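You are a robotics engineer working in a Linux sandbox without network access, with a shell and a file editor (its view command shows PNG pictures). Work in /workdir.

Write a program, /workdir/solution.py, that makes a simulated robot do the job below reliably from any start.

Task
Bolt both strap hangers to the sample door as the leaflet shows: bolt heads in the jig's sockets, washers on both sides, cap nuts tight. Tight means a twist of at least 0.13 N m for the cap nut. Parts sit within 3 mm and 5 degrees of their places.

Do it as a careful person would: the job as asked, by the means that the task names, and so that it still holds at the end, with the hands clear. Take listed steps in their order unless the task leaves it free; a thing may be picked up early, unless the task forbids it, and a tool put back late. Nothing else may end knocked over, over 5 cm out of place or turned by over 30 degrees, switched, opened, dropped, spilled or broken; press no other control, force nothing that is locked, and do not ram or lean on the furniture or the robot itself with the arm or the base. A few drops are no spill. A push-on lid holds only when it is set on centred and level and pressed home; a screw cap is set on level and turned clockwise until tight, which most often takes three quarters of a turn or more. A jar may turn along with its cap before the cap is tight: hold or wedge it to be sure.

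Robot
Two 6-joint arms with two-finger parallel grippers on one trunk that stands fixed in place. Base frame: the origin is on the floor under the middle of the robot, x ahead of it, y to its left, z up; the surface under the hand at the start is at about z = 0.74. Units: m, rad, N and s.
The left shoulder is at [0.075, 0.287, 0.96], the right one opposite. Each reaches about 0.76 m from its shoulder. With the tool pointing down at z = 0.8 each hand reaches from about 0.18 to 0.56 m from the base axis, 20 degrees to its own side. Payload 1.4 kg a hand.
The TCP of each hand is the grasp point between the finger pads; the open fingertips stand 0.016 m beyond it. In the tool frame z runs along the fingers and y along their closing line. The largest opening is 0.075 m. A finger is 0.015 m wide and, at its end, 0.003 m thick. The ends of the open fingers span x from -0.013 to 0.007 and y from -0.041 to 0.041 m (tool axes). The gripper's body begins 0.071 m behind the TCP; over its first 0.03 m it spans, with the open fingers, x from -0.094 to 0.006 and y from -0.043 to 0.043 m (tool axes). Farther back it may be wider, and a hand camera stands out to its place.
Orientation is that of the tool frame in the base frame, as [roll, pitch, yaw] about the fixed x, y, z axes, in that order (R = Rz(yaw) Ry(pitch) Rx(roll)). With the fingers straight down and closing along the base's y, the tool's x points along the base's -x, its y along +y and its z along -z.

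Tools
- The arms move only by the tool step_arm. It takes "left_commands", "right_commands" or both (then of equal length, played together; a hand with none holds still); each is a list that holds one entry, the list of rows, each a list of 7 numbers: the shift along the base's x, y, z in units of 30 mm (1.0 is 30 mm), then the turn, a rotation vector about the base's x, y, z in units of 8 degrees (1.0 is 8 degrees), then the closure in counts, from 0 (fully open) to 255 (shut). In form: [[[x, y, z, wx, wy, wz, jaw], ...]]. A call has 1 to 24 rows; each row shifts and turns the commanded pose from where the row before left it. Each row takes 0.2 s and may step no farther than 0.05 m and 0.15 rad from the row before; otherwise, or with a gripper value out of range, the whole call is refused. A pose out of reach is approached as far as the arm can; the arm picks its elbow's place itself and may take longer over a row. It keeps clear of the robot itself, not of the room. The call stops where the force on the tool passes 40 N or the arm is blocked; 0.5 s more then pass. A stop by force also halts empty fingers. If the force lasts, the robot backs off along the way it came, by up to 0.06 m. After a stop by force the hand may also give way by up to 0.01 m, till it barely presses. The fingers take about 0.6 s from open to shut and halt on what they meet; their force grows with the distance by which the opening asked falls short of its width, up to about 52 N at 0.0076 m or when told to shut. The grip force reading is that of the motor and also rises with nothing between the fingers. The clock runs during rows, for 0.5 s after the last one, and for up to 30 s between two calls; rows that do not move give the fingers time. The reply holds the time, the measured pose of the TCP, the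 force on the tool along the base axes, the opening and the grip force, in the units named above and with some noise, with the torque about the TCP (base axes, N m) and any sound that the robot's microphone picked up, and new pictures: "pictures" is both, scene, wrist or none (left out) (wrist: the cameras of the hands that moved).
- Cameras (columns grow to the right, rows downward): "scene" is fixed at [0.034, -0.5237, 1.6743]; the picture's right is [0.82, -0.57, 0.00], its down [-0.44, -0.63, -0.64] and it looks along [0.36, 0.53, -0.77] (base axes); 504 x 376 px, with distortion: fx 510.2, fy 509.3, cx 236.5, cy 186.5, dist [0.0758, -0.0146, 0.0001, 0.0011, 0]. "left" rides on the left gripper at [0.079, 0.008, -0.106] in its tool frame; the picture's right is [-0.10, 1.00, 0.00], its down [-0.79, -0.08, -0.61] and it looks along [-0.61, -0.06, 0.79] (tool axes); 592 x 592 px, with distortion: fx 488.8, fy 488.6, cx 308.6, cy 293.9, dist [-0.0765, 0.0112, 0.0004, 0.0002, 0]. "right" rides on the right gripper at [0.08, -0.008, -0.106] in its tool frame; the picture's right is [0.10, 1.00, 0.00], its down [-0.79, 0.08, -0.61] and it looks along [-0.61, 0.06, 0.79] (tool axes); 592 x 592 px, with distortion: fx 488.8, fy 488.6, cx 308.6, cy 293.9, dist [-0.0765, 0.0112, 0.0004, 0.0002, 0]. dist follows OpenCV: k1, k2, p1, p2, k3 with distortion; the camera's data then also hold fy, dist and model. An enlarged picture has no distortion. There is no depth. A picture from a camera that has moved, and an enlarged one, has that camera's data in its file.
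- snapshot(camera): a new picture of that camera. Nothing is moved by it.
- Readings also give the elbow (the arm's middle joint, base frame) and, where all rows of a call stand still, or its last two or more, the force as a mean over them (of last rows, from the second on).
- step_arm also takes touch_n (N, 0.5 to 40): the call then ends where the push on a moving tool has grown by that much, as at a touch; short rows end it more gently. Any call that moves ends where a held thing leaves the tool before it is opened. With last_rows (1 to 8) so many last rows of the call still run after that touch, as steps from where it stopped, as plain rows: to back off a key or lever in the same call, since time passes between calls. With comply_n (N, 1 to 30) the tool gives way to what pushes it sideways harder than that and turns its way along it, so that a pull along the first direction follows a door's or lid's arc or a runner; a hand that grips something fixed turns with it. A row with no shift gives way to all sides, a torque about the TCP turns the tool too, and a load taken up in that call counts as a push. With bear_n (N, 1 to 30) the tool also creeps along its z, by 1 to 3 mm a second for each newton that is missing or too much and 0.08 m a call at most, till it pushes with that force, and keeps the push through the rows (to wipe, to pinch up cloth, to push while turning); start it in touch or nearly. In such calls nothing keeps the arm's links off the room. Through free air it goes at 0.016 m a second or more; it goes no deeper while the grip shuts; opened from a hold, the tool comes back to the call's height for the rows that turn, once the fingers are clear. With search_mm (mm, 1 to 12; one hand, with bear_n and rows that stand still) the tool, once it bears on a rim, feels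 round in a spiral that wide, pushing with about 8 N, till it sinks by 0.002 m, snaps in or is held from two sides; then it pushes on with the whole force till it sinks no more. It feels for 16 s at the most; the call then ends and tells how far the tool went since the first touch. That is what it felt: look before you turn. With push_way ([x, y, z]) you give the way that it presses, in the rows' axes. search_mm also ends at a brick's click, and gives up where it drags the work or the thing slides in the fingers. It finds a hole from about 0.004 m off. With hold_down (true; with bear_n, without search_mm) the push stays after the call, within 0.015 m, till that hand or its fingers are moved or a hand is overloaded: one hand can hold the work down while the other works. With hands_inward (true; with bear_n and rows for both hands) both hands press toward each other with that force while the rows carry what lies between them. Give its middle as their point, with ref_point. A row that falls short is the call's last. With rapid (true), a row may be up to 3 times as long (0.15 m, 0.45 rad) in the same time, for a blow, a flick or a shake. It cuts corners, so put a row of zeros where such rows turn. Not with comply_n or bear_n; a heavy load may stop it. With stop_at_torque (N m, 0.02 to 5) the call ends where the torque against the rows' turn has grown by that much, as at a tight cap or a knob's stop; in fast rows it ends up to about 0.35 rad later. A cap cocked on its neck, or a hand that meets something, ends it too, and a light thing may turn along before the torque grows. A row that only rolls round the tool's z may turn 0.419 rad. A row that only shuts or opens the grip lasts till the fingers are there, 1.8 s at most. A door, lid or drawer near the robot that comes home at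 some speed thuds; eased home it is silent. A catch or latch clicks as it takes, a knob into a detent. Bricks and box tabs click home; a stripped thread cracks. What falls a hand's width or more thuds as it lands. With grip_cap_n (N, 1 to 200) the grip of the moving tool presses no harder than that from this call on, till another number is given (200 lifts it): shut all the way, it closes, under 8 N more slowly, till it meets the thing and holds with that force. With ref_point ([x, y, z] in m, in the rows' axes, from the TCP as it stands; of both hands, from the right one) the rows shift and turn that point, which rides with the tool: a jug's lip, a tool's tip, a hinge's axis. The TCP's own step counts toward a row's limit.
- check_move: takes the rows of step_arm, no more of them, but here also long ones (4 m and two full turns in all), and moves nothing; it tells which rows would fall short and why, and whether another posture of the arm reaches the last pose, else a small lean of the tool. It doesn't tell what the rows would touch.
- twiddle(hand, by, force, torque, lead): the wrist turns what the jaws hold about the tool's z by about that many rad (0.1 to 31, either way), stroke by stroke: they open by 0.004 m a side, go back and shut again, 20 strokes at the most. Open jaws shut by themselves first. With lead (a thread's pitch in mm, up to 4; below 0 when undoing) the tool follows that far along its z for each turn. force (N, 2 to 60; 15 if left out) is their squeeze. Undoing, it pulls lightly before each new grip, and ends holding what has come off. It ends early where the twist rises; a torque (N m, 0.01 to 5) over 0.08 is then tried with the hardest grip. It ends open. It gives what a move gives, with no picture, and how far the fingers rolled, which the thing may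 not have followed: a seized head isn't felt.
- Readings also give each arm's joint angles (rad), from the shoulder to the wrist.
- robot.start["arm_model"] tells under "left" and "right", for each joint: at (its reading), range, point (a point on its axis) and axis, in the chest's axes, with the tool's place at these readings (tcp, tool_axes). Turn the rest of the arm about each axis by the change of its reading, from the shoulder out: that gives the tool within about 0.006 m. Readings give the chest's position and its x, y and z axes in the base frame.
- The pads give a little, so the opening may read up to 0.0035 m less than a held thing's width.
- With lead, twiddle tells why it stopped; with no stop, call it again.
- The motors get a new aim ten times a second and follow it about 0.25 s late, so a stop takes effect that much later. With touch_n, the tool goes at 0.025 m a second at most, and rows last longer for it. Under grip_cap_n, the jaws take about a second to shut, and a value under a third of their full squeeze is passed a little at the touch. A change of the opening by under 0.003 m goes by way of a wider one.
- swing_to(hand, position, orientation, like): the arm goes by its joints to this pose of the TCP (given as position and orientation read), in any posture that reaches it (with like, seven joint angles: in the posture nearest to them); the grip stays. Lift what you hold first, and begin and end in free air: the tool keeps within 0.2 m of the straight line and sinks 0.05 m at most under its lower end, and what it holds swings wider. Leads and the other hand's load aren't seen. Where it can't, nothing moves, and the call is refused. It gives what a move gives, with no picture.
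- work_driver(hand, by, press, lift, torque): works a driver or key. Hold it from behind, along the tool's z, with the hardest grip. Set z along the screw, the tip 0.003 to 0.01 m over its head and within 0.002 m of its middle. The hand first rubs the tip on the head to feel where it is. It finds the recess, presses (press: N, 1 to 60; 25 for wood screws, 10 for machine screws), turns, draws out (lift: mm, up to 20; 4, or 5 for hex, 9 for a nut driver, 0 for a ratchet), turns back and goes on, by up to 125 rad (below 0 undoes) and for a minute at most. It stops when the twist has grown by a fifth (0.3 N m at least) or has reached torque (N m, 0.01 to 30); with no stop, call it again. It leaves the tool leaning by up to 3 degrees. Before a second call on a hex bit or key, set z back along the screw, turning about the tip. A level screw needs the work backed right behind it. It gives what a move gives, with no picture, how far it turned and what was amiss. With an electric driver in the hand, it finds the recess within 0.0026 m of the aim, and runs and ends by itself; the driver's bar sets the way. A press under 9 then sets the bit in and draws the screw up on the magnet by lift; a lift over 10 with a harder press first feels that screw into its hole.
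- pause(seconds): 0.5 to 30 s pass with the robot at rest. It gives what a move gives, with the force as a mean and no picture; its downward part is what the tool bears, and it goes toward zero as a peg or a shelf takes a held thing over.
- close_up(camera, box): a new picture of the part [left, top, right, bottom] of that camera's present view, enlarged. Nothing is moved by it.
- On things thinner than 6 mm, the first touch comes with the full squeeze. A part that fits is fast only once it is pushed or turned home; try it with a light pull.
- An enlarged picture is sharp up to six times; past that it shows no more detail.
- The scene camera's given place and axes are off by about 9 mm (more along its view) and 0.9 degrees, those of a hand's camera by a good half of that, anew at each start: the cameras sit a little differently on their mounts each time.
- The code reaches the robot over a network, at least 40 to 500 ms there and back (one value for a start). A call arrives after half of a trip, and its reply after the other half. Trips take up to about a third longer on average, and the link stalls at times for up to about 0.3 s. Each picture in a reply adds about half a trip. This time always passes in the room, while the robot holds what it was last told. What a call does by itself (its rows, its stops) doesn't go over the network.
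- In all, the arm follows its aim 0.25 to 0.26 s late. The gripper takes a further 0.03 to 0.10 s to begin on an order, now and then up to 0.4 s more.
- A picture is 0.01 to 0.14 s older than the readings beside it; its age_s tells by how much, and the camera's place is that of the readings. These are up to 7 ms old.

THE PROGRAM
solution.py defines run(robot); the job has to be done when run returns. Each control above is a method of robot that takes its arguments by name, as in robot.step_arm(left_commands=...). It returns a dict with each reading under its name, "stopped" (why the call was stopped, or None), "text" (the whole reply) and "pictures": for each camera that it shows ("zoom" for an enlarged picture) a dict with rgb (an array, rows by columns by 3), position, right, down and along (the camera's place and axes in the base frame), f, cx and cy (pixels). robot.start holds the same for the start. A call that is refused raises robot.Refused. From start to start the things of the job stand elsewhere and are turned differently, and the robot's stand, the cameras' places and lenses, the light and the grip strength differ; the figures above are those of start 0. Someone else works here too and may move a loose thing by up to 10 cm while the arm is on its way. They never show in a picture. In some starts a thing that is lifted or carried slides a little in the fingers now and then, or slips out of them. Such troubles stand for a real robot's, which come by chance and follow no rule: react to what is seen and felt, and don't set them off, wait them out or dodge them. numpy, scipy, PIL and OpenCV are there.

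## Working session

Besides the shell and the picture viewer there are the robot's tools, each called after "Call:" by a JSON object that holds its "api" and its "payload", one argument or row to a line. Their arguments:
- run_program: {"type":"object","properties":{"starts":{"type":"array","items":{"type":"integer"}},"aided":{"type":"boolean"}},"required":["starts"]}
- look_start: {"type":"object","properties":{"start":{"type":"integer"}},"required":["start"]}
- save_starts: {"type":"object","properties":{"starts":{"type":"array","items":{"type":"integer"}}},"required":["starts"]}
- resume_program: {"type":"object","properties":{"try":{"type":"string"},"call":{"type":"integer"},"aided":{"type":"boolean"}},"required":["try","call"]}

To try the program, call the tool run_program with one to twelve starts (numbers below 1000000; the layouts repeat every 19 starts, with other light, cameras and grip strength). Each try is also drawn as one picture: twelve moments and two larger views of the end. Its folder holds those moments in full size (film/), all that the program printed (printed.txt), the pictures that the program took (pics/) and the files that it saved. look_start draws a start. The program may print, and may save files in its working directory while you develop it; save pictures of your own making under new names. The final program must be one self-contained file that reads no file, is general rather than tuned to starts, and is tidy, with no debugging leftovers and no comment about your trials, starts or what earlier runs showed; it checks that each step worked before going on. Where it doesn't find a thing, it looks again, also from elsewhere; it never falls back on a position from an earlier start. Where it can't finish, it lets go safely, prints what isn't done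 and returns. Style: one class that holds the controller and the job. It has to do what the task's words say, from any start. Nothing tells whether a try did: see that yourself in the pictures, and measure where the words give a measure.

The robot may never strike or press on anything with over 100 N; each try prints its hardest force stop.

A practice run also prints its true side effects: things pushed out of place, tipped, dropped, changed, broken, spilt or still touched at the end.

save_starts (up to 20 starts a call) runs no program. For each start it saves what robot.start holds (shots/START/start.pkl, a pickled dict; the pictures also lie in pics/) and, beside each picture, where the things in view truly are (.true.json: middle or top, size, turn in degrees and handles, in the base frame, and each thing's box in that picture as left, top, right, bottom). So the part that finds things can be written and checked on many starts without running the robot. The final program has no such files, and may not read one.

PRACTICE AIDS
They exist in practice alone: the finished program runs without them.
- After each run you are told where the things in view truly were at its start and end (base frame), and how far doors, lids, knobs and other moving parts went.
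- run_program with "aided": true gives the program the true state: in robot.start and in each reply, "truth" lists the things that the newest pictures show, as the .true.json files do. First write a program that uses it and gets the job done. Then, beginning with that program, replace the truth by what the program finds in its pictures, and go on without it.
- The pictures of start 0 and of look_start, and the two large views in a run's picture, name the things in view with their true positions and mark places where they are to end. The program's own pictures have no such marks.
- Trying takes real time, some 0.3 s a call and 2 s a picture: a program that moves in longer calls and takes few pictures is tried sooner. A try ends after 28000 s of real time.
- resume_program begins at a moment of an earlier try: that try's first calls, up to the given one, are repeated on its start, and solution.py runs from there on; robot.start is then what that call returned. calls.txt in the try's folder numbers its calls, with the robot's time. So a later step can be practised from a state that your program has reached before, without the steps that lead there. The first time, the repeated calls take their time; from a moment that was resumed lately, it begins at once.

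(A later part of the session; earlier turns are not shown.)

```bash
cd /workdir && cat src/d_job.py
```

```text
    # ------------------------------------------------------------ reaching

    def other(self, arm):
        return self.right if arm is self.left else self.left

    @staticmethod
    def bearing(arm, point):
        return np.arctan2(point[1] - arm.base[1, 3], point[0] - arm.base[0, 3])

    def elbow_at(self, arm, goal):
        """How far the elbow is bent at a goal; 0 where the arm can't get there with room to spare."""
        joints = self.solve(arm, goal, np.array([self.bearing(arm, goal[:3, 3]), 0.8, 1.4, 0.3, 0, 0]))
        miss = difference(goal, self.true_chain(arm, joints)[0])
        return joints[2] if norm(miss) < 0.003 and (np.abs(joints) < HIGHEST - 0.05).all() else 0

    def grip_point(self, part, T=None):
        return apply(self.where(part) if T is None else T, np.array(GRIP_POINTS[part.kind]) * MM)

    def heading(self, arm, part, T):
        """The way in which the hand leans out over a part at T: along a long one, else away from the shoulder."""
        return yaw_of(T) if part.kind in LOADS else self.bearing(arm, T[:3, 3])

    def lean_for(self, arm, part, T):
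        """The least lean with which the arm grips a part at T with its elbow well bent."""
        heading = self.heading(arm, part, T) + 30 * DEG * (part.kind in SIX_SIDED)
        for lean in np.arange(15, 41, 3):
            goal = grip_pose(self.grip_point(part, T), heading, lean * DEG)
            if self.elbow_at(arm, goal) > np.interp(lean, (27, 39), (1.1, 0.8)):
                return lean * DEG
        return np.inf

    def travel(self, arm, goal, height=TRAVEL_Z):
        """Up, across and down to a goal."""
        start = self.tool(arm)
        if norm(difference(goal, start)[:2]) < 25 * MM:
            self.move(arm, goal)
        else:
            self.move(arm, *[raised(T, height - T[2, 3]) for T in (start, goal) if T[2, 3] < height - 5 * MM], goal,
                      pace=0.5 if arm.load[0] else 1)

    def park(self, arm):
        if norm(difference(arm.rest, self.tool(arm))[:3]) > 0.04:
            self.travel(arm, arm.rest)

    # ------------------------------------------------------------ finding

    def survey(self):
        """Finds the jig, the board, the door and the hangers."""
        for arm in (self.left, self.right):
            self.swing(arm, arm.rest)
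        yaws = np.arange(-36, 37, 4) * DEG
        wanted = [(self.board, (0.48, -0.2), 0), (self.jig, (0.55, 0.05), 0), (self.door, (0.46, 0.35), 0),
                  *[(hanger, (0.74, 0.35), np.pi / 2) for hanger in self.hangers]]
        views = [(self.right, 0.29, -0.22, 0), (self.right, 0.40, -0.03, 12), (self.left, 0.36, 0.35, 0),
                 (self.left, 0.50, 0.38, 10), (self.left, 0.42, 0.10, -8)]
        for arm, x, y, yaw in views:
            self.park(self.other(arm))
            self.travel(arm, grip_pose((x, y, VIEW_Z), yaw * DEG, 10 * DEG))
            picture = self.photograph(arm.camera)
            self.take_bearings(picture)
            for thing, centre, heading in wanted:
                if thing.pose is None and norm(np.subtract(centre, (x + 0.15, y))) < 0.15:
                    self.find(picture, thing, centre, 0.18, heading + yaws)
        for thing, centre, heading in wanted:
            if thing.pose is None:
                self.seek(thing, centre, 0.25, heading + 1.5 * yaws)
        self.park(self.left)
        self.look(self.overview)

    def seek(self, thing, centre, radius, yaws, askew=0.0):
        """Looks for a thing around a centre, from as many places as it takes."""
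        thing.pose = thing.holder = None
        arm = self.left if centre[1] > 0.05 else self.right
        self.park(self.other(arm))
        arm.opening, outward = WIDE_OPEN, self.bearing(arm, centre)
        for aside in ((0, 0), (0, -0.08), (0, 0.08), (-0.08, 0), (0.08, 0)):
            x, y = np.add(centre[:2], aside) - 0.15 * np.array([np.cos(outward), np.sin(outward)])
            self.travel(arm, grip_pose((np.clip(x, 0.25, 0.48), np.clip(y, -0.4, 0.38), VIEW_Z), outward, 10 * DEG))
            picture = self.photograph(arm.camera)
            self.take_bearings(picture)
            if self.find(picture, thing, centre, radius + norm(aside), yaws, askew):
                return
        raise LookupError(f"a {thing.kind} is not to be found")

    def portray(self, arm, part, width):
        middle = apply(self.where(part), part.solids[-1].middle * 0.6)
        return self.photograph(arm.camera, middle, None if part.kind in LOADS else width)

    def inspect(self, arm, part, width=0.075):
        picture = self.portray(arm, part, width)
        self.take_bearings(picture, [part])
        return self.match(picture, [part])

    def measure_flats(self, arm, part):
        """Finds how a six-sided part is turned about its axis."""
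        def twist(angle):
            self.assume(part, self.where(part) @ flat(yaw=angle), spread(0.1, 0.05, 0.1, 6), part, part.holder)

        picture = self.photograph(arm.camera, apply(self.where(part), 12 * MM * UP), 0.06)
        self.take_bearings(picture, [part])
        self.best_guess(picture, [part], [partial(twist, a) for a in np.array([0, -12, 12, -24, 24]) * DEG], 25, 0.4)

    def stand_by(self, arm, part):
        """Brings the other hand to where its camera sees a part's place from the side."""
        helper = self.other(arm)
        helper.opening = WIDE_OPEN
        if part is self.door:
            point, heading, lean = (-0.065, helper.side * 0.21, 0.10), 55 * DEG, 28 * DEG
        else:
            point, heading, lean = (-0.06, helper.side * 0.13, 0.13), 65 * DEG, 25 * DEG
        goal = self.jig.pose @ grip_pose(point, arm.side * heading, lean)
        if norm(difference(goal, self.tool(helper))[:3]) > 0.02:
            self.travel(helper, goal)
            self.look(helper.camera)
        self.watcher = helper

    def watch(self, part):
        """Looks at a part from the side, if a hand stands by for that, and tells whether it shows."""
        if not self.watcher:
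            return False
        if part is self.door:
            seen = self.look(self.watcher.camera, part)
            return self.look(self.overview, part, at=apply(self.jig.pose, BOLT_TIP * UP), width=0.33) or seen
        fingers = part.holder.fingers if part.holder else []
        return self.look(self.watcher.camera, part, *fingers, at=self.grip_point(part),
                         width=0.22 if part.kind in LOADS else 0.11)

    # ------------------------------------------------------------ handling

    def pick(self, arm, part, T):
        """Picks a part up, with a lean that also serves at T."""
        def grip(height=0.0):
            point = self.grip_point(part) + lying * 2.5 * MM * UP
            return advanced(grip_pose(point, heading, lean), -height * self.sinking(arm, point))

        at, width = self.where(part), GRIP_WIDTHS[part.kind]
        heading, lying = self.heading(arm, part, at), part.kind == "washer" and part.on_board is None
        lean = max(self.lean_for(arm, part, at), self.lean_for(arm, part, T) + (part.kind in LOADS) * at[2, 0])
        if lean == np.inf:
            raise LookupError(f"a {part.kind} lies out of reach")
        self.note("PICK", arm.name, part.kind, at[:3, 3] / MM, round(heading / DEG), round(lean / DEG))  # DEV
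        arm.opening, arm.stiction, self.watcher = width + 16 * MM, 0.7 * arm.stiction, None
        self.park(self.other(arm))
        self.travel(arm, raised(grip(), 40 * MM))
        self.doubt(part, spread(0.5, 0.05, 0.1, 0))
        if not self.inspect(arm, part, 0.14):
            raise RuntimeError(f"a {part.kind} is not where it was")
        if part.kind == "nut":
            self.measure_flats(arm, part)
            heading += wrap(yaw_of(self.where(part)) - heading, 60 * DEG)
        self.move(arm, grip(8 * MM))
        for _ in range(3):
            if not self.inspect(arm, part):
                raise RuntimeError(f"a {part.kind} is not where it was")
            if not self.trim(arm, np.eye(4), grip(7 * MM), spread(1, 3.5, 2, 2)):
                break
        self.lower(arm, self.tool(arm)[2, 3] - grip()[2, 3] + lying * 2 * MM)
        if not lying:
            self.trim(arm, np.eye(4), grip(), spread(1.5, 2, 3, 3), 4)
        self.set_jaws(arm, width - (12 if part.kind in LOADS else 5) * MM, rows=5)
        self.assume(part, self.where(part), spread(0.7, 0.15, 1.5, 2), part, arm)
        part.pose[1, 3] -= self.grip_point(part, part.pose)[1]
        arm.held, part.on_board = part, None
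        self.check_hold(arm)
        self.move(arm, raised(self.tool(arm), 30 * MM), pace=0.25)
        self.check_hold(arm)
        if part.kind == "bolt":
            self.measure_flats(arm, part)

    def grips(self, arm):
        return bool(arm.held) and arm.gap > GRIP_WIDTHS[arm.held.kind] - 4 * MM

    def check_hold(self, arm, width=0.075):
        """Sees where the held part is; it may have slid in the fingers, or out of them."""
        part = arm.held
        if not self.grips(arm):
            raise RuntimeError(f"a {part.kind} is not in the hand")
        picture = self.portray(arm, part, width)
        self.take_bearings(picture)
        slides = [partial(self.doubt, part, spreads, pose(self.grip_point(part, np.eye(4))))
                  for spreads in (spread(0.05, 0.15, 0.2, 0.1), spread(0.3, 2, 1.5, 0.5), spread(0.7, 5, 4, 2))]
        seen = self.best_guess(picture, [part], slides[:1], 25, 0.68) or self.best_guess(picture, [part], slides, 60, 0.4)
        if not (self.watch(part) or seen):
            raise RuntimeError(f"a {part.kind} does not show in the hand")
        weight, centre = LOADS.get(part.kind, NO_LOAD)
        arm.load = weight, apply(part.pose, centre)

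    def carry(self, arm, T, height=TRAVEL_Z, watched=False):
        self.travel(arm, T @ inverse(arm.held.pose), height)
        if watched:
            self.stand_by(arm, arm.held)
        self.check_hold(arm, 0.16)

    def facing(self, arm, T, period=None):
        """The turn of T about its z, by whole periods if given, that has the holding hand point outward."""
        off = wrap(self.bearing(arm, T[:3, 3]) - heading_of(T @ inverse(arm.held.pose)))
        return off - wrap(off, period) if period else off

    def lower_to(self, arm, height):
        self.lower(arm, self.where(arm.held)[2, 3] - height)

    def let_go(self, arm, T, spreads, like=None):
        """Opens the hand, lifts it clear, and tells whether the part has settled at T."""
        part, arm.load = arm.held, NO_LOAD
        if part.kind in LOADS:
            self.set_jaws(arm, arm.opening)
        self.set_jaws(arm, GRIP_WIDTHS[part.kind] + 14 * MM, rows=5)
        self.assume(part, T, spreads, like)
        arm.held = None
        self.move(arm, raised(self.tool(arm), 25 * MM), pace=0.4)
        T0 = inverse(self.where(self.jig)) @ T  # DEV
        seen = [self.inspect(arm, part, 0.09), self.watch(part)]
        self.note("RESULT", part.kind, seen, difference(inverse(self.where(self.jig)) @ self.where(part), T0) / spread(1, 1, 1, 1))  # DEV
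        return any(seen)

    def lay_down(self, arm, part):
        """Sets a part down on the bench in front of the jig, where either hand can take it."""
        T = self.jig.pose @ LAY_BYS.get(part.kind, LAY_BYS["bolt"])
        if not arm.held:
            self.pick(arm, part, T)
        if part.kind not in LOADS:
            T = T @ flat(yaw=self.facing(arm, T))
        self.carry(arm, raised(T, 12 * MM))
        self.trim(arm, part.pose, raised(T, 10 * MM), spread(8, 6, 2, 10), 4)
        self.lower_to(arm, T[2, 3] - 2 * MM)
        T = shifted(T, difference(self.where(part), T)[:3] * (1, 1, 0))
        if not self.let_go(arm, T, spread(2.5, 0.1, 0.2, 3)) and part.kind not in LOADS:
            raise RuntimeError(f"a {part.kind} is not where it was set down")
        if part.kind in LOADS:
            self.seek(part, T[:3, 3], 0.05, yaw_of(T) + np.arange(-20, 21, 4) * DEG)

    def take(self, arm, part, T):
        """Gets a part into a hand, by way of the other one where it lies too far off."""
        if arm.held:
            return
        leans = [self.lean_for(hand, part, self.where(part)) for hand in (arm, self.other(arm))]
        if self.other(arm).held or leans[0] > max(37 * DEG, leans[1]):
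            self.lay_down(self.other(arm), part)
        self.pick(arm, part, T)

    def fetch(self, hanger):
        """Pinches a far hanger's strap from the side, which reaches farther, and drags it near on its wheel."""
        def pinch(at, back=0.0):
            return at @ flat(y=back) @ pose(rotation=(20 * DEG, 0, 0)) @ SIDEWAYS

        def spot():
            return flat(*apply(self.where(hanger), (50 * MM, edge, 2.2 * MM)), heading + np.pi / 2)

        arm, at = self.left, self.where(hanger)
        outward, across = self.bearing(arm, self.grip_point(hanger)), yaw_of(at) - np.pi / 2
        heading = across + np.clip(np.clip(across, outward, outward + 20 * DEG) - across, -25 * DEG, 25 * DEG)
        for edge in np.array([-5, -1, 3, 6]) * MM:
            if self.elbow_at(arm, pinch(spot())) > 0.8:
                break
        if not self.elbow_at(arm, pinch(spot())):
            raise LookupError("a hanger lies out of reach")
        self.note("FETCH", at[:3, 3] / MM, round(across / DEG), round(heading / DEG), edge / MM, self.elbow_at(arm, pinch(spot())))  # DEV
        arm.opening, self.watcher = 24 * MM, None
        self.park(self.right)
        self.travel(arm, raised(pinch(spot(), 50 * MM), 20 * MM))
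        for back, tolerance, tries in ((34 * MM, spread(3, 1.5, 2, 2), 8), (0.0, spread(4, 2, 3, 3), 3)):
            if not self.look(arm.camera, hanger):
                raise RuntimeError("a hanger is not where it was")
            self.move(arm, pinch(spot(), back), pace=0.3)
            self.look(arm.camera, hanger)
            self.trim(arm, np.eye(4), pinch(spot(), back), tolerance, tries)
        start = spot()
        end = flat(0.54, 0.35, start[2, 3], 70 * DEG)
        laid = end @ inverse(start) @ self.where(hanger)
        self.attach(hanger, arm, inverse(start @ SIDEWAYS) @ self.where(hanger), spread(3, 0.5, 1.5, 4))
        arm.load = LOADS["hanger"][0] / 2, np.zeros(3)
        self.set_jaws(arm, 0, rows=8)
        if arm.gap < 3 * MM:
            raise RuntimeError("a hanger is not in the hand")
        self.photograph(arm.camera)  # DEV
        self.move(arm, *[pinch(at @ pose(13 * MM * UP, (0, 5 * DEG, 0))) for at in (start, end)], pace=0.35)
        self.photograph(arm.camera)  # DEV
        self.move(arm, pinch(raised(end, 6 * MM)), pace=0.3)
        arm.load = NO_LOAD
        self.set_jaws(arm, 14 * MM)
        arm.opening = 22 * MM
        self.assume(hanger, laid, spread(8, 0.3, 0.5, 6))
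        self.move(arm, pinch(end))
        self.photograph(arm.camera)  # DEV
        self.move(arm, pinch(end, 45 * MM), raised(pinch(end, 50 * MM), 40 * MM), pace=0.4)
        self.seek(hanger, laid[:3, 3], 0.05, yaw_of(laid) + np.arange(-28, 29, 4) * DEG)
        self.note("LAID", difference(self.where(hanger), laid) / spread(1, 1, 1, 1))  # DEV

    # ------------------------------------------------------------ fitting

    def seat(self, part, height=None, yaw=0.0):
        """A part's place in the jig, or a pose at another height over it."""
        return self.jig.pose @ flat(*part.place[:2, 3], part.place[2, 3] if height is None else height, yaw)

    def bolt_for(self, part):
        return min((t for t in self.things if t.kind == "bolt"), key=lambda t: norm((t.place - part.place)[:2, 3]))

    def on_bolt(self, part, height, yaw=0.0):
        """A level pose for a washer or nut on its bolt, which may lean a little."""
        point = apply(self.where(self.bolt_for(part)), (height - SOCKET_FLOOR) * UP)
        return pose(point, self.seat(part, yaw=yaw)[:3, :3])

    def in_place(self, part):
        off = difference(self.where(part), self.seat(part))
        askew = norm(off[3:]) if part.kind in LOADS else tilt_of(self.where(part))
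        return not part.holder and norm(off[:3]) < 3 * MM and askew < 5 * DEG

    def line_up(self, arm, target, tolerance, clearance=5 * MM):
        """Brings the held part to just over a target, a function that gives the part's pose there."""
        def hover(height):
            return advanced(target(), -height * self.sinking(arm, target()[:3, 3]))

        part = arm.held
        self.move(arm, hover(clearance + MM) @ inverse(part.pose), pace=0.5)
        for count in range(8):
            self.check_hold(arm)
            if not self.trim(arm, part.pose, hover(clearance), tolerance * (1 + 0.2 * count), 6):
                return
        raise RuntimeError(f"a {part.kind} can't be lined up")

    def thread_on(self, arm, target, tolerance, depth):
        """Lowers the held part through the target until it has gone in; where it catches, tries anew."""
        for _ in range(5):
            self.line_up(arm, target, tolerance)
            self.lower_to(arm, target()[2, 3] - depth - 2.5 * MM)
            self.check_hold(arm)
            T = self.where(arm.held)
            self.note("sunk", difference(T, target()) / spread(1, 1, 1, 1))  # DEV
            height = T[2, 3] - target()[2, 3]
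            if height < -depth:
                return
            if not self.watcher:
                # One camera tells distance poorly; the height at which the part caught tells it better.
                sight = T[:3, 3] - self.where(arm.camera)[:3, 3]
                shift = -sight / sight[2] * np.clip(0.7 * height, -MM, MM)
                arm.held.pose = inverse(self.tool(arm)) @ shifted(T, shift)
        raise RuntimeError(f"a {arm.held.kind} does not go into its place")

    def set_down(self, arm, tolerance):
        """Lowers a part that is on the bolts to its place, in steps whose arcs stay near the plumb line."""
        part, last = arm.held, False
        for _ in range(7):
            T, corners = self.where(part), part.solids[0].corners
            height = T[2, 3] - self.seat(part)[2, 3]
            room = (apply(T, corners) - apply(self.seat(part), corners))[:, 2].min()
            self.note("room", room / MM, difference(T, self.seat(part)) / spread(1, 1, 1, 1))  # DEV
            if room < (4.5 if last else 1.5) * MM:
                return
            last = room < 8 * MM
            step = room + 2 * MM if last else np.clip(room - 5 * MM, 5 * MM, 12 * MM)
            ahead = room if last else step / 2
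            goal = advanced(raised(self.seat(part), height - ahead), -ahead * self.sinking(arm, T[:3, 3]))
            self.trim(arm, part.pose, goal, tolerance, 3)
            self.lower_to(arm, T[2, 3] - step)
            self.check_hold(arm)
        raise RuntimeError(f"a {part.kind} does not go down on its bolts")

    def leave(self, arm, T, spreads, like):
        kind = arm.held.kind
        if not self.let_go(arm, T, spreads, like):
            raise RuntimeError(f"a {kind} does not show in its place")

    def fit_bolt(self, arm, bolt):
        self.take(arm, bolt, self.seat(bolt))
        yaw = self.facing(arm, self.seat(bolt), 60 * DEG)
        self.carry(arm, self.seat(bolt, SOCKET_RIM + 25 * MM, yaw))
        self.thread_on(arm, partial(self.seat, bolt, SOCKET_RIM - 0.5 * MM, yaw), spread(0.6, 2, 2, 2), 1.8 * MM)
        self.leave(arm, self.seat(bolt, yaw=yaw), spread(0.3, 0.1, 0.2, 3), self.jig)

    def fit_washer(self, arm, washer):
        self.take(arm, washer, self.on_bolt(washer, BOLT_TIP))
        yaw = self.facing(arm, self.seat(washer))
        self.carry(arm, self.on_bolt(washer, BOLT_TIP + 25 * MM, yaw), watched=washer.place[2, 3] > DOOR_TOP)
        self.thread_on(arm, partial(self.on_bolt, washer, BOLT_TIP - 1.2 * MM, yaw), spread(0.5, 2, 4, 10), 1.5 * MM)
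        self.leave(arm, self.on_bolt(washer, washer.place[2, 3], yaw), spread(0.7, 0.3, 1, 0), self.bolt_for(washer))

    def unsettle_bolts(self):
        for thing in self.things:
            if thing.kind == "bolt":
                self.doubt(thing, spread(0.1, 0.05, 0.6, 0))

    def fit_door(self, arm, door):
        self.take(arm, door, self.seat(door, BOLT_TIP))
        self.stand_by(arm, door)
        self.carry(arm, self.seat(door, BOLT_TIP + 22 * MM), 0.89)
        self.thread_on(arm, partial(self.seat, door, BOLT_TIP - 11 * MM), spread(0.9, 2.5, 1.2, 0.4), 4 * MM)
        self.set_down(arm, spread(1.2, 4, 1.5, 0.5))
        self.unsettle_bolts()
        self.leave(arm, self.seat(door), spread(1, 0.5, 0.3, 0.5), self.jig)

    def fit_hanger(self, arm, hanger):
        if not hanger.holder and all(self.lean_for(hand, hanger, hanger.pose) > 37 * DEG for hand in (self.left, self.right)):
            self.fetch(hanger)
        self.take(arm, hanger, self.seat(hanger, BOLT_TIP))
        self.carry(arm, self.seat(hanger, BOLT_TIP + 30 * MM), watched=True)
        self.thread_on(arm, partial(self.seat, hanger, BOLT_TIP - 1.2 * MM), spread(0.7, 2, 2, 0.8), 3 * MM)
        self.set_down(arm, spread(1.5, 4, 3, 2))
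        self.unsettle_bolts()
        self.leave(arm, self.seat(hanger), spread(1, 0.5, 0.3, 1), self.jig)

    def fit_nut(self, arm, nut):
        self.take(arm, nut, self.on_bolt(nut, BOLT_TIP))
        yaw = self.facing(arm, self.seat(nut)) + 30 * DEG
        self.carry(arm, self.on_bolt(nut, BOLT_TIP + 25 * MM, yaw), watched=True)
        self.start_nut(arm, nut, partial(self.on_bolt, nut, BOLT_TIP - 0.3 * MM, yaw))
        self.screw_down(arm, nut)

    def start_nut(self, arm, nut, target):
        """Sets the held nut on its bolt and turns it, until a light pull no longer lifts it off."""
        for _ in range(5):
            self.line_up(arm, target, spread(0.45, 2, 3, 10), 4 * MM)
            self.lower_to(arm, target()[2, 3] - 2.5 * MM)
            self.check_hold(arm)
            self.note("sunk", difference(self.where(nut), target()) / spread(1, 1, 1, 1))  # DEV
            self.follow(arm, [target() @ flat(z=-2 * MM, yaw=-60 * DEG * share) @ inverse(nut.pose) for share in eased(12)])
            self.check_hold(arm)  # DEV
            self.note("turned", difference(self.where(nut), target()) / spread(1, 1, 1, 1))  # DEV
            self.lower(arm, -6 * MM)
            self.check_hold(arm)
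            self.note("pulled", difference(self.where(nut), target()) / spread(1, 1, 1, 1))  # DEV
            if self.where(nut)[2, 3] < target()[2, 3] + 3 * MM:
                return
        raise RuntimeError("a nut does not take the thread")

    def twist(self, arm, nut, grip, angle, rate, opening, **options):
        """Turns the hand about a nut's axis, and the nut's pose along with it; gives how far, and the reply."""
        shares = eased(int(abs(angle) / rate) + 1)
        reply = self.follow(arm, [nut.pose @ flat(yaw=angle * share) @ grip for share in shares], opening, **options)
        turned = yaw_of(inverse(nut.pose) @ self.tool(arm) @ inverse(grip))
        sunk = np.clip(nut.pose[2, 3] - self.seat(nut)[2, 3], 0, max(0, -turned) * PITCH / (2 * np.pi))
        self.assume(nut, nut.pose @ flat(z=-sunk, yaw=turned), spread(0.1, 0.1, 0, 0), nut)
        return turned, reply

    def screw_down(self, arm, nut):
        """Turns a nut down, a sixth of a turn with each stroke, until it is tight."""
        grip = grip_pose(self.grip_point(nut, np.eye(4)), 0, np.pi - tilt_of(self.tool(arm)))
        yaw = heading_of(self.tool(arm)) - yaw_of(self.jig.pose)
        self.assume(nut, self.on_bolt(nut, BOLT_TIP - 0.5 * MM, yaw), spread(0.3, 0.3, 0.2, 0), self.bolt_for(nut))
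        arm.held, total, stops = None, 0.0, 0
        for count in range(70):
            stroke = wrap(yaw_of(nut.pose) - self.bearing(arm, nut.pose[:3, 3])) + 30 * DEG
            if stroke < 20 * DEG:
                stroke += self.twist(arm, nut, grip, 60 * DEG, 11 * DEG, 32 * MM)[0]
                if count % 6 == 0:
                    seen = self.inspect(arm, nut, 0.1), self.watch(nut)
                    self.note("NUT", count, seen, difference(self.where(nut), self.seat(nut))[:3] / MM)  # DEV
            if self.stepwise and total > 36 * 60 * DEG:  # DEV
                if self.tighten(arm, nut, grip, stroke):  # DEV
                    break  # DEV
                continue  # DEV
            rate = (7 if count < 3 or total > 35 * 60 * DEG else 11) * DEG
            turned, reply = self.twist(arm, nut, raised(grip, -MM), -stroke, rate, 13 * MM, stop_at_torque=self.stop)
            total -= turned
            self.note("STROKE", count, "%.1f %.1f" % (turned / DEG, total / DEG / 60), reply[arm.name + "_torque"], reply[arm.name + "_wrist_force"], "gap %.1f" % (arm.gap / MM), reply["stopped"])  # DEV
            if arm.gap < 14.5 * MM:
                raise RuntimeError("a nut is not on its bolt")
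            stops = stops + 1 if reply["stopped"] else 0
            if stops and total > 36 * 60 * DEG or stops > 4:
                self.tighten(arm, nut, grip, 30 * DEG)  # DEV
                break
        self.set_jaws(arm, 32 * MM)
        self.move(arm, raised(self.tool(arm), 40 * MM), pace=0.4)
        self.swing(arm, arm.aim)
        self.doubt(nut, spread(0.3, 1, 0.2, 5))
        seen = self.inspect(arm, nut, 0.1), self.watch(nut)
        self.note("RESULT nut", seen, difference(self.where(nut), self.seat(nut))[:3] / MM)  # DEV

    # ------------------------------------------------------------ the job

    def get_clear(self):
        """Draws both hands back from whatever they touch; one that holds no part opens first."""
        self.watcher = None
        for arm in (self.left, self.right):
            if not self.grips(arm):
                arm.held, arm.load = None, NO_LOAD
                self.set_jaws(arm, max(arm.opening, min(arm.gap + 16 * MM, WIDE_OPEN)))
            tool = self.tool(arm)
            if tool[2, 3] < TRAVEL_Z:
                back = tool if arm.held else tool @ flat(z=-40 * MM)
                self.move(arm, back, raised(back, max(TRAVEL_Z - back[2, 3], 0)), pace=0.4)
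            self.swing(arm, arm.aim)

    def regain(self, part):
        """Gets both hands clear after a setback, and finds the part again unless it is still held."""
        T = self.where(part)
        self.get_clear()
        if not (self.left.held or self.right.held):
            yaws = yaw_of(T) + np.arange(-48, 49, 4) * DEG if part.kind in LOADS else [yaw_of(T)]
            self.seek(part, T[:3, 3], 0.15, yaws, 2)

    def persist(self, arm, part):
        """Fits a part, and starts over from wherever a setback has left it."""
        fit = {"bolt": self.fit_bolt, "washer": self.fit_washer, "door": self.fit_door,
               "hanger": self.fit_hanger, "nut": self.fit_nut}[part.kind]
        for attempt in range(3):
            try:
                if attempt:
                    self.regain(part)
                if not self.in_place(part):
                    fit(arm, part)
                return
            except (RuntimeError, self.robot.Refused) as setback:
                self.note("SETBACK", setback)  # DEV
        raise LookupError(f"a {part.kind} could not be fitted")

    def assign(self, kind, place):
        """The arm for a place, and the part for it: the left arm gets the small parts nearest to it."""
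        arm = self.right if place[1, 3] < 0 else self.left
        parts = sorted((t for t in self.things if t.kind == kind and t.place is None),
                       key=lambda part: norm((part.pose - self.left.base)[:2, 3]))
        part = parts[0 if arm is self.left or kind in LOADS else -1]
        part.place = place
        return arm, part


def run(robot):
    HangerJob(robot).work()
```

```bash
cd /workdir && cat src/b_model.py && cat src/dev.py && cat src/scenario.py
```

```text
# ---------------------------------------------------------------- the things, in millimetres

BLACK, BRASS, GREY = (26, 24, 26), (135, 98, 20), (112, 112, 116)
WOOD, DARK_WOOD, BENCH = (180, 146, 105), (58, 47, 42), (135, 115, 90)
GRIPPER, SHADE, STRAP = (45, 40, 36), (28, 26, 24), (48, 47, 50)
TABLE_Z = 0.74
SOCKETS = [(30, -100), (-30, -100), (30, 100), (-30, 100)]
COLUMNS = (72, 24, -24, -72)
PEGS = [(x, y) for x in (25, -30) for y in COLUMNS]
ON_BOARD = ([("bolt", (85, y, 8)) for y in COLUMNS] + [("washer", (x, y, 21)) for x, y in PEGS]
            + [("nut", (-85, y, 12)) for y in COLUMNS])
HANDLE_POSTS = [(-68, 0), (68, 0)]
AXLE = (110.3, 0)
DOME = [(8.1, 12.3)] + [(8.1 * np.cos(a), 12.6 + 7.7 * np.sin(a)) for a in np.arange(0, 90, 16) * DEG]

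SHAPES = {
    "table": [box((-2000, 2000), (-2000, 2000), (-50, 0), BENCH, outlined=False)],
    "jig": [box((-144.8, 134.8), (-134.8, 134.8), (0, 10.9), GREY),
            box((-134.9, -115.3), (-119.9, 119.9), (12, 16), WOOD),
            *[box((92.5, 127.9), (y - 17.8, y + 17.8), (12, 22), WOOD) for y in (-100, 100)],
            *[lathe([(12.4, 12), (12.4, 22.9)], BRASS, at=at,
                    holes=[hexagon([(15.1, 21.85), (17.2, 22.9)], at=at),
                           hexagon([(15.1, 17.9), (15.1, 21.85)], at=at)]) for at in SOCKETS]],
    "board": [box((-110, 110), (-95, 95), (0, 12), WOOD,
                  holes=[lathe([(9, 8), (9, 12)], at=(85, y)) for y in COLUMNS]),
              *[lathe([(13.5, 12), (8, 21)], SHADE, at=at, sides=12, outlined=False) for at in PEGS],
              *[lathe([(3.5, 21), (3.5, 24)], WOOD, at=at, sides=12, outlined=False) for at in PEGS]],
    "bolt": [hexagon([(14.3, 0.9), (14.3, 4.9)], BLACK, faces=[(7.14, 0), (7.14, 5.8)]),
             lathe([(4.62, 5.8), (4.45, 42.5), (2.45, 43.55), (0.3, 44)], BLACK)],
    "washer": [lathe([(12.44, 0), (12.44, 2.5)], BLACK, holes=[lathe([(5.26, 0), (5.26, 2.5)])])],
    "nut": [hexagon([(17.47, 0.95), (17.47, 11.2)], BLACK, faces=[(8.7, 0), (8.7, 12.3)]),
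            lathe(DOME, BLACK, sides=20)],
    "door": [box((-100, 100), (-130, 130), (0, 27.5), DARK_WOOD,
                 holes=[box((-50, 50), (-70, 70), (17.5, 27.5)),
                        *[lathe([(5.66, 0), (5.66, 27.5)], at=(x + 45, y)) for x, y in SOCKETS]]),
             box((-79.5, 79.5), (-6.1, 6.1), (47.8, 59.5), (40, 40, 40)),
             *[lathe([(5.8, 27.5), (5.8, 47.8)], BLACK, at=at) for at in HANDLE_POSTS]],
    "hanger": [box((-50, 126), (-16.1, 16.1), (0, 4.35), STRAP,
                   holes=[lathe([(5.55, 0), (5.55, 4.35)], at=(x, 0)) for x in (-30, 30)]),
               lathe([(27.9, -22), (27.9, -18.5)], BLACK, at=AXLE, sides=40),
               lathe([(21, -18.5), (21, -8.5)], BLACK, at=AXLE, outlined=False),
               lathe([(27.9, -8.5), (27.9, -5.5)], STRAP, at=AXLE, sides=40),
               hexagon([(13.4, 4.35), (13.4, 10.6)], STRAP, at=AXLE)],
    "shadow": [box((-50, 126), (-17, 17), (0, 0.1), SHADE, outlined=False)],
}
FACE_HEIGHTS = {"jig": 12, "board": 20, "door": 27.5, "hanger": 22, "bolt": 4, "washer": 2, "nut": 10}
# The heights of the faces on which something may come to lie.
SHELVES = {"table": (0,), "jig": (12,), "door": (17.5, 27.5)}
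# The heavy things' weights and centres.
LOADS = {"door": (5.5, np.array([0, 0, 18]) * MM), "hanger": (5.2, np.array([82, 0, -7]) * MM)}
SIX_SIDED = ("bolt", "nut")
NO_LOAD = (0.0, np.zeros(3))
# A hanger stands level on its wheel, or tips over onto its end.
ON_WHEEL = flat(z=22 * MM)
ON_END = pose((-50 * MM, 0, 0), (0, -9.4 * DEG, 0)) @ flat(50 * MM)
RESTS = {"hanger": [ON_WHEEL, ON_END]}


def bodies(view, placed, outlined=0):
    """Things at poses as a camera has them, the first ones outlined, and the hangers' shadows."""
    def body(solids, T, **marks):
        return Record(solids=solids, pose=view @ T, up=T[2, :3], **marks)

    return ([body(thing.solids, T, outlined=index < outlined, of_robot=thing.kind in ("finger", "hand"))
             for index, (thing, T) in enumerate(placed)]
            + [body(SHAPES["shadow"], flat(*T[:2, 3], TABLE_Z, yaw_of(T)), outlined=False, of_robot=False)
               for thing, T in placed if thing.kind == "hanger"])


# ---------------------------------------------------------------- the arms

def finger(side):
    """A finger in the tool's frame with its pad at y = 0, from (z, farthest x, thickness) cuts."""
    cuts = [(16, -5.5, 2.7), (-12, -26.4, 7.7), (-35, -48, 21), (-58, -94, 32)]
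    return [solid([(x, y, z) for z, far, thick in pair for x in (7, far) for y in (0, side * thick)],
                  GRIPPER, outlined=pair[0] == cuts[0]) for pair in zip(cuts, cuts[1:])]


HAND = [box((-94, 9), (-70, 70), (-100, -60), GRIPPER, outlined=False),
        box((-90, -10), (-36, 36), (-200, -100), GRIPPER, outlined=False)]
WIDE_OPEN = 75 * MM
FINGERTIP = np.array([7, 0, 16]) * MM
# The tool with its fingertips at the origin, pointing along -y and closing along z.
SIDEWAYS = pose((0, 16 * MM, 0), np.array([[-1, 0, 0], [0, 0, -1], [0, -1, 0.0]]))
TOOL_DOWN = np.diag([-1.0, 1.0, -1.0])

AXES = np.eye(3)[[2, 1, 1, 1, 0, 2]]
LINKS = np.array([(20, 0, 0), (0, 0, 264), (-60, 0, 245), (0, 0, 74), (0, 0, 0), (44, 0, 166.3)]) * MM
LINK_WEIGHTS = np.array([0, 13.7, 9.8, 4.4, 3.4, 6.4])
LINK_CENTRES = np.array([(0, 0, 0), (0, 0, 130), (-50, 0, 120), (0, 0, 60), (0, 0, 10), (10, 0, 70)]) * MM
LOWEST = np.array([-2.4, -1.45, 0.40, -1.50, -1.50, -2.02])
HIGHEST = np.array([2.4, 2.0, 2.95, 1.50, 1.50, 2.02])
STIFFNESS = np.array([80.0, 80.0, 80.0, 10.0, 10.0, 10.0])

# How far a joint's aim has to lead it before it moves: alone, and for each N m that it carries.
LEAD = np.array([8.5, 6.2, 7.2, 10, 11.5, 11.5]) * MRAD
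LEAD_PER_LOAD = np.array([0, 1.8, 1.55, 12, 12, 12]) * MRAD
DROOP_PER_LOAD = np.array([0, 0.3, 0.7, 1, 3, 3]) * MRAD
# A pulse of one row moves a joint by PULSE_GAIN times what it has beyond its lead and PULSE_START.
PULSE_START = np.array([7, 14, 8, 3.5, 6, 4]) * MRAD
PULSE_GAIN = np.array([0.44, 0.7, 0.75, 0.5, 0.42, 0.4])
PULSE_SCATTER = np.array([1.5, 2.2, 3.5, 1.0, 0.8, 1.0]) * MRAD
BACKLASH = np.array([2.3, 0, 0, 0, 1.1, 1.0]) * MRAD

# The errors of an arm's readings that are estimated, with their first values and spreads.
OFFSET, PLAY, SAG, BASE, WRIST, DRIFT = (slice(6 * k, 6 * k + 6) for k in range(6))
USUAL_SAG = np.array([0, 1, 0.5, 9, 12, 0]) * MRAD
ERROR_SPREADS = np.r_[np.array([12, 12, 15, 45, 45, 45]) * MRAD,
                      np.array([1.6, 0.4, 0.4, 0.7, 1.2, 1.2]) * MRAD,
                      np.array([0.01, 0.6, 1, 4, 8, 3]) * MRAD,
                      spread(5, 4, 0.6, 0.2), spread(1.5, 1.5, 0.2, 0.1), spread(0.3, 0.3, 0.12, 0.12)]


def chain(base, joints):
    """The tool's pose and each joint's frame."""
    frames, T = [], base
    for axis, angle, link in zip(AXES, joints, LINKS):
        T = T @ pose(rotation=axis * angle)
        frames.append(T)
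        T = shifted(T, T[:3, :3] @ link)
    return T, np.array(frames)


def jacobian(frames, point):
    """Shift of a point that rides on the tool, and the tool's turn, for a turn of each joint."""
    axes = np.einsum("jab,jb->ja", frames[:, :3, :3], AXES)
    return np.c_[np.cross(axes, point - frames[:, :3, 3]), axes].T


def gravity_torques(base, joints, load):
    """What the arm's own weight and a load in its hand put on each joint."""
    tool, frames = chain(base, joints)
    centres = np.einsum("jab,jb->ja", frames[:, :3, :3], LINK_CENTRES) + frames[:, :3, 3]
    weights = np.cumsum(LINK_WEIGHTS[::-1])[::-1]
    middles = np.cumsum((centres * LINK_WEIGHTS[:, None])[::-1], 0)[::-1] / weights[:, None]
    return -jacobian(frames, middles)[2] * weights - jacobian(frames, apply(tool, load[1]))[2] * load[0]


def joint_step(tool, frames, goal):
    """The turn of the joints that brings the tool nearer to a goal."""
    weights = np.array([1, 1, 1, 0.25, 0.25, 0.25])
    effect = jacobian(frames, tool[:3, 3]) * weights[:, None]
    step = np.linalg.solve(effect.T @ effect + 1e-5 * np.eye(6), effect.T @ (weights * difference(goal, tool)))
    return step / max(1, np.abs(step).max() / 0.3)


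def refined(base, joints, read, turn_noise):
    """Joint angles, which read coarsely, improved by a reading of the tool's pose."""
    tool, frames = chain(base, joints)
    weights = 0.7 * MRAD / np.repeat([0.25 * MM, turn_noise], 3)
    effect = jacobian(frames, tool[:3, 3]) * weights[:, None]
    return joints + np.linalg.solve(effect.T @ effect + np.eye(6), effect.T @ (weights * difference(read, tool)))


def cheapest_turns(effect, miss):
    """The turns of as few joints as pay, each turn being uncertain, that take out a miss."""
    best, least = np.zeros(6), np.inf
    for choice in range(1, 64):
        used = np.flatnonzero(choice >> np.arange(6) & 1)
        part = effect[:, used]
        power = (part ** 2).sum(0)
        turns = np.linalg.solve(part.T @ part + np.diag(0.02 * power), part.T @ miss)
        cost = ((miss - part @ turns) ** 2).sum() + power @ (PULSE_SCATTER[used] ** 2 + 0.02 * turns ** 2)
        if cost < least:
            best, least = np.zeros(6), cost
            best[used] = turns
    return best


def ramp(sizes):
    """By how much the aims lead, row by row and beyond friction, to start joints off and turn them so far."""
    kick = PULSE_START + 4 * MRAD
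    return [np.maximum(0.3 * sizes, kick), np.clip(kick, 0.7 * sizes, sizes), sizes, sizes]


def heading_of(tool):
    """The way in which a hand leans out, or would."""
    return np.arctan2(-tool[0, 1], tool[1, 1])


def grip_pose(point, yaw, lean):
    """The tool, leaning out along yaw, with the lowest corner of its pads just short of a point."""
    rotation = turn((0, 0, yaw)) @ turn((0, -lean, 0)) @ TOOL_DOWN
    corner = np.asarray(point) - 2 * MM * np.array([np.cos(yaw), np.sin(yaw), 0])
    return pose(corner - rotation @ FINGERTIP, rotation)


# ---------------------------------------------------------------- the plan

TRAVEL_Z, VIEW_Z = 0.87, 0.97
# Free places on the bench, in the jig's frame, where a part can wait.
LAY_BYS = {"bolt": flat(-0.218, -0.025), "hanger": flat(-0.273, -0.065, 0, 55 * DEG) @ ON_WHEEL}
PITCH = 1.59 * MM
# For each kind of thing: its width in the jaws, and the height of the pads' lowest corner on it.
GRIP_WIDTHS = {"bolt": 8.9 * MM, "washer": 24.9 * MM, "nut": 17.5 * MM, "door": 12.2 * MM, "hanger": 32.2 * MM}
GRIP_POINTS = {"bolt": (0, 0, 27), "washer": (0, 0, -2.5), "nut": (0, 0, 3), "door": (0, 0, 42), "hanger": (45, 0, -2.5)}
# Heights in the jig.
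SOCKET_FLOOR, SOCKET_RIM, HEAD_TOP, BOLT_TIP = 17.9 * MM, 22.9 * MM, 23.6 * MM, 61.9 * MM
DOOR_SEAT, DOOR_TOP, STRAP_TOP, WASHER_TOP = 16.2 * MM, 44.2 * MM, 48.6 * MM, 51.1 * MM


def on_bolts(height):
    return [flat(x * MM, y * MM, height) for x, y in SOCKETS]


# The leaflet's steps: what is fitted, and its places in the jig.
STEPS = [("bolt", on_bolts(SOCKET_FLOOR)), ("washer", on_bolts(HEAD_TOP)), ("door", [flat(-45 * MM, 0, DOOR_SEAT)]),
         ("hanger", [flat(0, y * MM, DOOR_TOP) for y in (-100, 100)]),
         ("washer", on_bolts(STRAP_TOP)), ("nut", on_bolts(WASHER_TOP))]
import os, pickle, time, traceback
cv2.setNumThreads(1)
np.set_printoptions(precision=2, suppress=True, linewidth=200)
try:
    import threadpoolctl; threadpoolctl.threadpool_limits(1)
except Exception:
    pass


def overlay(picture, drawn, s=1.5):
    im = cv2.resize((255 * (np.clip(picture.rgb, 0, 255) / 255) ** 0.65).astype(np.uint8)[:, :, ::-1], None, fx=s, fy=s, interpolation=cv2.INTER_CUBIC)
    for marks, weights in drawn:
        for p, w in zip(marks.pixels, weights):
            cv2.circle(im, tuple(np.round(((p + .5) * s - .5) * 16).astype(int).tolist()), 22, (0, 255, 0) if w > .5 else (0, 0, 255), -1, cv2.LINE_AA, 4)
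    return im if picture.camera.holder is None else im[::-1, ::-1]


class Dev(HangerJob):
    quiet = False

    def __init__(self, robot):
        self.calls, self.clock, self.moves, self.shown, self.truth = 0, 0.0, [], None, []
        os.makedirs('ov', exist_ok=True); self.usual = set()
        super().__init__(robot)
        for c in (self.left.camera, self.right.camera, self.overview): c.lens.rgb = None

    def note(self, *a):
        with open('log.txt', 'a') as f:
            print('%d %.0fs' % (self.calls, self.clock), *a, file=f)

    def __getstate__(self):
        return {k: v for k, v in vars(self).items() if k not in ('robot', 'moves', 'shown', 'reply')}

    def checkpoint(self, name):
        pickle.dump(self.__getstate__(), open('ck_%s.pkl' % name, 'wb')); self.note('CHECKPOINT', name)
        pickle.dump(self.moves, open('moves.pkl', 'wb'))

    def flush(self):
        if self.shown is not None:
            p = self.shown
            drawn = []
            sc = self.scene(p.camera, [t for t in self.things if t.solids and t.pose is not None and (t.holder is None or t.holder is p.camera.holder or t.kind not in ('finger',))])
            m = outline(p, sc)
            if len(m.owner):
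                o, st = edge_candidates(p, m, 4)
                drawn = [(m, ((np.abs(o) < np.maximum(1.5, 0.2 * m.scale)[:, None]) & (st > .3)).any(1))]
            cv2.imwrite('ov/%04d.jpg' % p.number, overlay(p, drawn))
            self.note('  pic', p.number, p.camera.kind, 'f%.0f' % p.focal[0], ' '.join(p.results))
            self.shown = None

    def photograph(self, camera, point=None, width=None):
        self.flush()
        p = super().photograph(camera, point, width)
        self.calls += 1
        p.number, p.results = self.calls, []
        rgb, p.rgb = p.rgb, cv2.imencode('.png', np.clip(p.rgb + .5, 0, 255).astype(np.uint8))[1]
        pickle.dump((self.__getstate__(), p), open('ov/%04d.pkl' % p.number, 'wb'))
        p.rgb = rgb
        self.shown = p
        return p

    def match(self, picture, group, *a, **k):
        before = inverse(self.where(picture.camera)) @ self.where(group[0]) if group else None
        picture.weights = np.zeros(1)
        share = super().match(picture, group, *a, **k)
        text = '%s:%.2f' % (group[0].kind if group else '-', picture.weights.mean())
        if len(group) == 1 and share:
            text += str(difference(inverse(self.where(picture.camera)) @ self.where(group[0]), before)[:3].round(4) / MM).replace(' ', ',').replace(',,', ',')
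        if not share:
            text += '(no)'
        picture.results.append(text)
        return share

    def play(self, arm, aims, openings=None, steps=None, **options):
        self.flush()
        before = arm.joints
        self.calls += (len(aims) + 23) // 24
        kind = traceback.extract_stack(limit=2)[0].name
        try:
            reply = super().play(arm, aims, openings, steps, **options)
        except RuntimeError:
            self.note('TEXT', kind, len(aims), (aims[-1] - arm.joints) / MRAD, self.reply['text'].replace('\n', ' | ')[:1500])
            raise
        self.clock = reply['clock']
        self.moves.append(dict(call=self.calls, arm=arm.name, kind=kind, before=before, aims=np.array(aims), after=arm.joints, load=arm.load,
                               path=np.array(self.last_path) if kind == 'follow' else None, turns=getattr(self, 'turns', None), gap=arm.gap,
                               force=reply[arm.name + '_wrist_force'], torque=reply[arm.name + '_torque'], grip=reply[arm.name + '_finger_force']))
        extra = [l for l in reply['text'].split('\n') if not l.startswith(('clock', 'left', 'right', 'chest')) and l not in self.usual]
        if self.calls < 5: self.usual.update(extra)
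        if kind == 'follow':
            self.note('  move', arm.name, len(aims), 'miss mrad', (arm.joints - self.last_path[-1]) / MRAD, 'mm', difference(chain(arm.base, arm.joints)[0], chain(arm.base, self.last_path[-1])[0])[:3] / MM, *extra)
        elif kind == 'pulse':
            self.note('  pulse', np.round(self.turns / MRAD, 1), '->', np.round((arm.joints - before) / MRAD, 1), *extra)
        else:
            self.note(' ', kind, np.round((arm.joints - before) / MRAD, 1), 'gap %.1f' % (arm.gap / MM), 'grip', reply[arm.name + '_finger_force'], *extra)
        return reply

    def swing(self, arm, goal):
        self.flush(); self.calls += 1
        r = super().swing(arm, goal)
        self.note('swing', arm.name, difference(chain(arm.base, arm.joints)[0], goal) / MM, r['stopped'])
        return r

    def pulse(self, arm, turns):
        self.turns = turns
        super().pulse(arm, turns)

    def trim(self, arm, on_tool, goal, tolerance, *a, **k):
        first = difference(goal, self.tool(arm) @ on_tool) / spread(1, 1, 1, 1)
        n = super().trim(arm, on_tool, goal, tolerance, *a, **k)
        self.note(' trim', n, np.round(first, 1), '->', np.round(difference(goal, self.tool(arm) @ on_tool) / spread(1, 1, 1, 1), 1))
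        return n

    def lower(self, arm, depth, *a, **k):
        z = self.tool(arm)[2, 3]
        super().lower(arm, depth, *a, **k)
        self.note(' lower %.1f got %.1f' % (depth / MM, (z - self.tool(arm)[2, 3]) / MM))

    def pick(self, arm, part, *a, **k):
        super().pick(arm, part, *a, **k)
        self.note(' in hand', part.pose[:3, 3] / MM, 'tilt %.1f' % (tilt_of(self.where(part)) / DEG))

    def tighten(self, arm, nut, grip, most):
        """Steps of 3 degrees with a fixed aim; tells whether the limit was reached."""
        self.photograph(arm.camera, self.grip_point(nut), .1)
        self.set_jaws(arm, self.final_opening)
        T, p, done = nut.pose, self.grip_point(nut), False
        for k in range(1, int(most / (3 * DEG)) + 1):
            r = self.follow(arm, [T @ flat(yaw=-3 * (k - .5) * DEG) @ grip, T @ flat(yaw=-3 * k * DEG) @ grip], stop_at_torque=5)
            lag = self.friction(arm, self.last_path[-1])[0] - self.friction(arm, arm.joints)[0]
            w = np.linalg.solve(jacobian(self.true_chain(arm, arm.joints)[1], p).T, STIFFNESS * lag)
            turned = yaw_of(inverse(T) @ self.tool(arm) @ inverse(grip))
            self.note('TIGHT', 3 * k, 'turned %.1f' % (turned / DEG), 'lag', (lag / MRAD).round(), 'wrench', w, r[arm.name + '_torque'], 'gap %.1f' % (arm.gap / MM), r[arm.name + '_finger_force'], r['stopped'])
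            done = w[5] < -self.limit or bool(r['stopped'])
            if done: break
        self.assume(nut, T @ flat(yaw=turned), np.zeros(6), nut)
        self.photograph(arm.camera, self.grip_point(nut), .1)
        return done

    def report(self):
        for t in [self.jig, self.board, self.door, *self.hangers]:
            self.note(t.kind, None if t.pose is None else (self.where(t)[:3, 3] / MM, round(yaw_of(self.where(t)) / DEG, 1)))
        for arm in (self.left, self.right):
            self.note(arm.name, 'offset', arm.errors[OFFSET] / MRAD, 'sag', arm.errors[SAG] / MRAD, 'base', arm.errors[BASE] / MM, 'mount', difference(arm.camera.pose, arm.camera.mount) / MM)


def run(robot):
    start = int(os.getcwd().rstrip('/').split('start')[-1].split('_')[0])
    job = Dev(robot)
    t0 = time.time()
    space = dict(globals())
    exec(open('/workdir/src/scenario.py').read(), space)
    try:
        space['scenario'](job, start)
    except Exception:
        job.note('FAILED', traceback.format_exc()); print(traceback.format_exc()[-100:])
    job.flush(); job.report(); job.checkpoint('end')
    print('calls', job.calls, 'clock', job.clock, 'real %.0f' % (time.time() - t0), 'cpu %.0f' % time.process_time())
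def scenario(job, start):
    job.survey(); job.flush(); job.report()
    bad = set()
    for step, (kind, places) in enumerate(STEPS):
        for i, place in enumerate(places):
            if step > 3 and np.sign(place[1, 3]) in bad: continue
            k = (i + start) % 4
            job.stepwise, job.stop, job.limit, job.final_opening = [(1, .2, .8, .013), (0, .2, .8, .013), (0, .3, .8, .013), (0, .2, 3, 0)][k]
            arm, part = job.assign(kind, place)
            try:
                job.persist(arm, part)
            except LookupError as e:
                job.note('GAVE UP', e)
                if step < 3: return
                if step == 3: bad.add(np.sign(place[1, 3]))
                for a in (job.left, job.right):
                    job.park(a); job.set_jaws(a, .075); a.held, a.load = None, NO_LOAD
                part.pose = part.holder = None
        job.checkpoint('step%d' % step)
    job.park(job.left); job.park(job.right)
```

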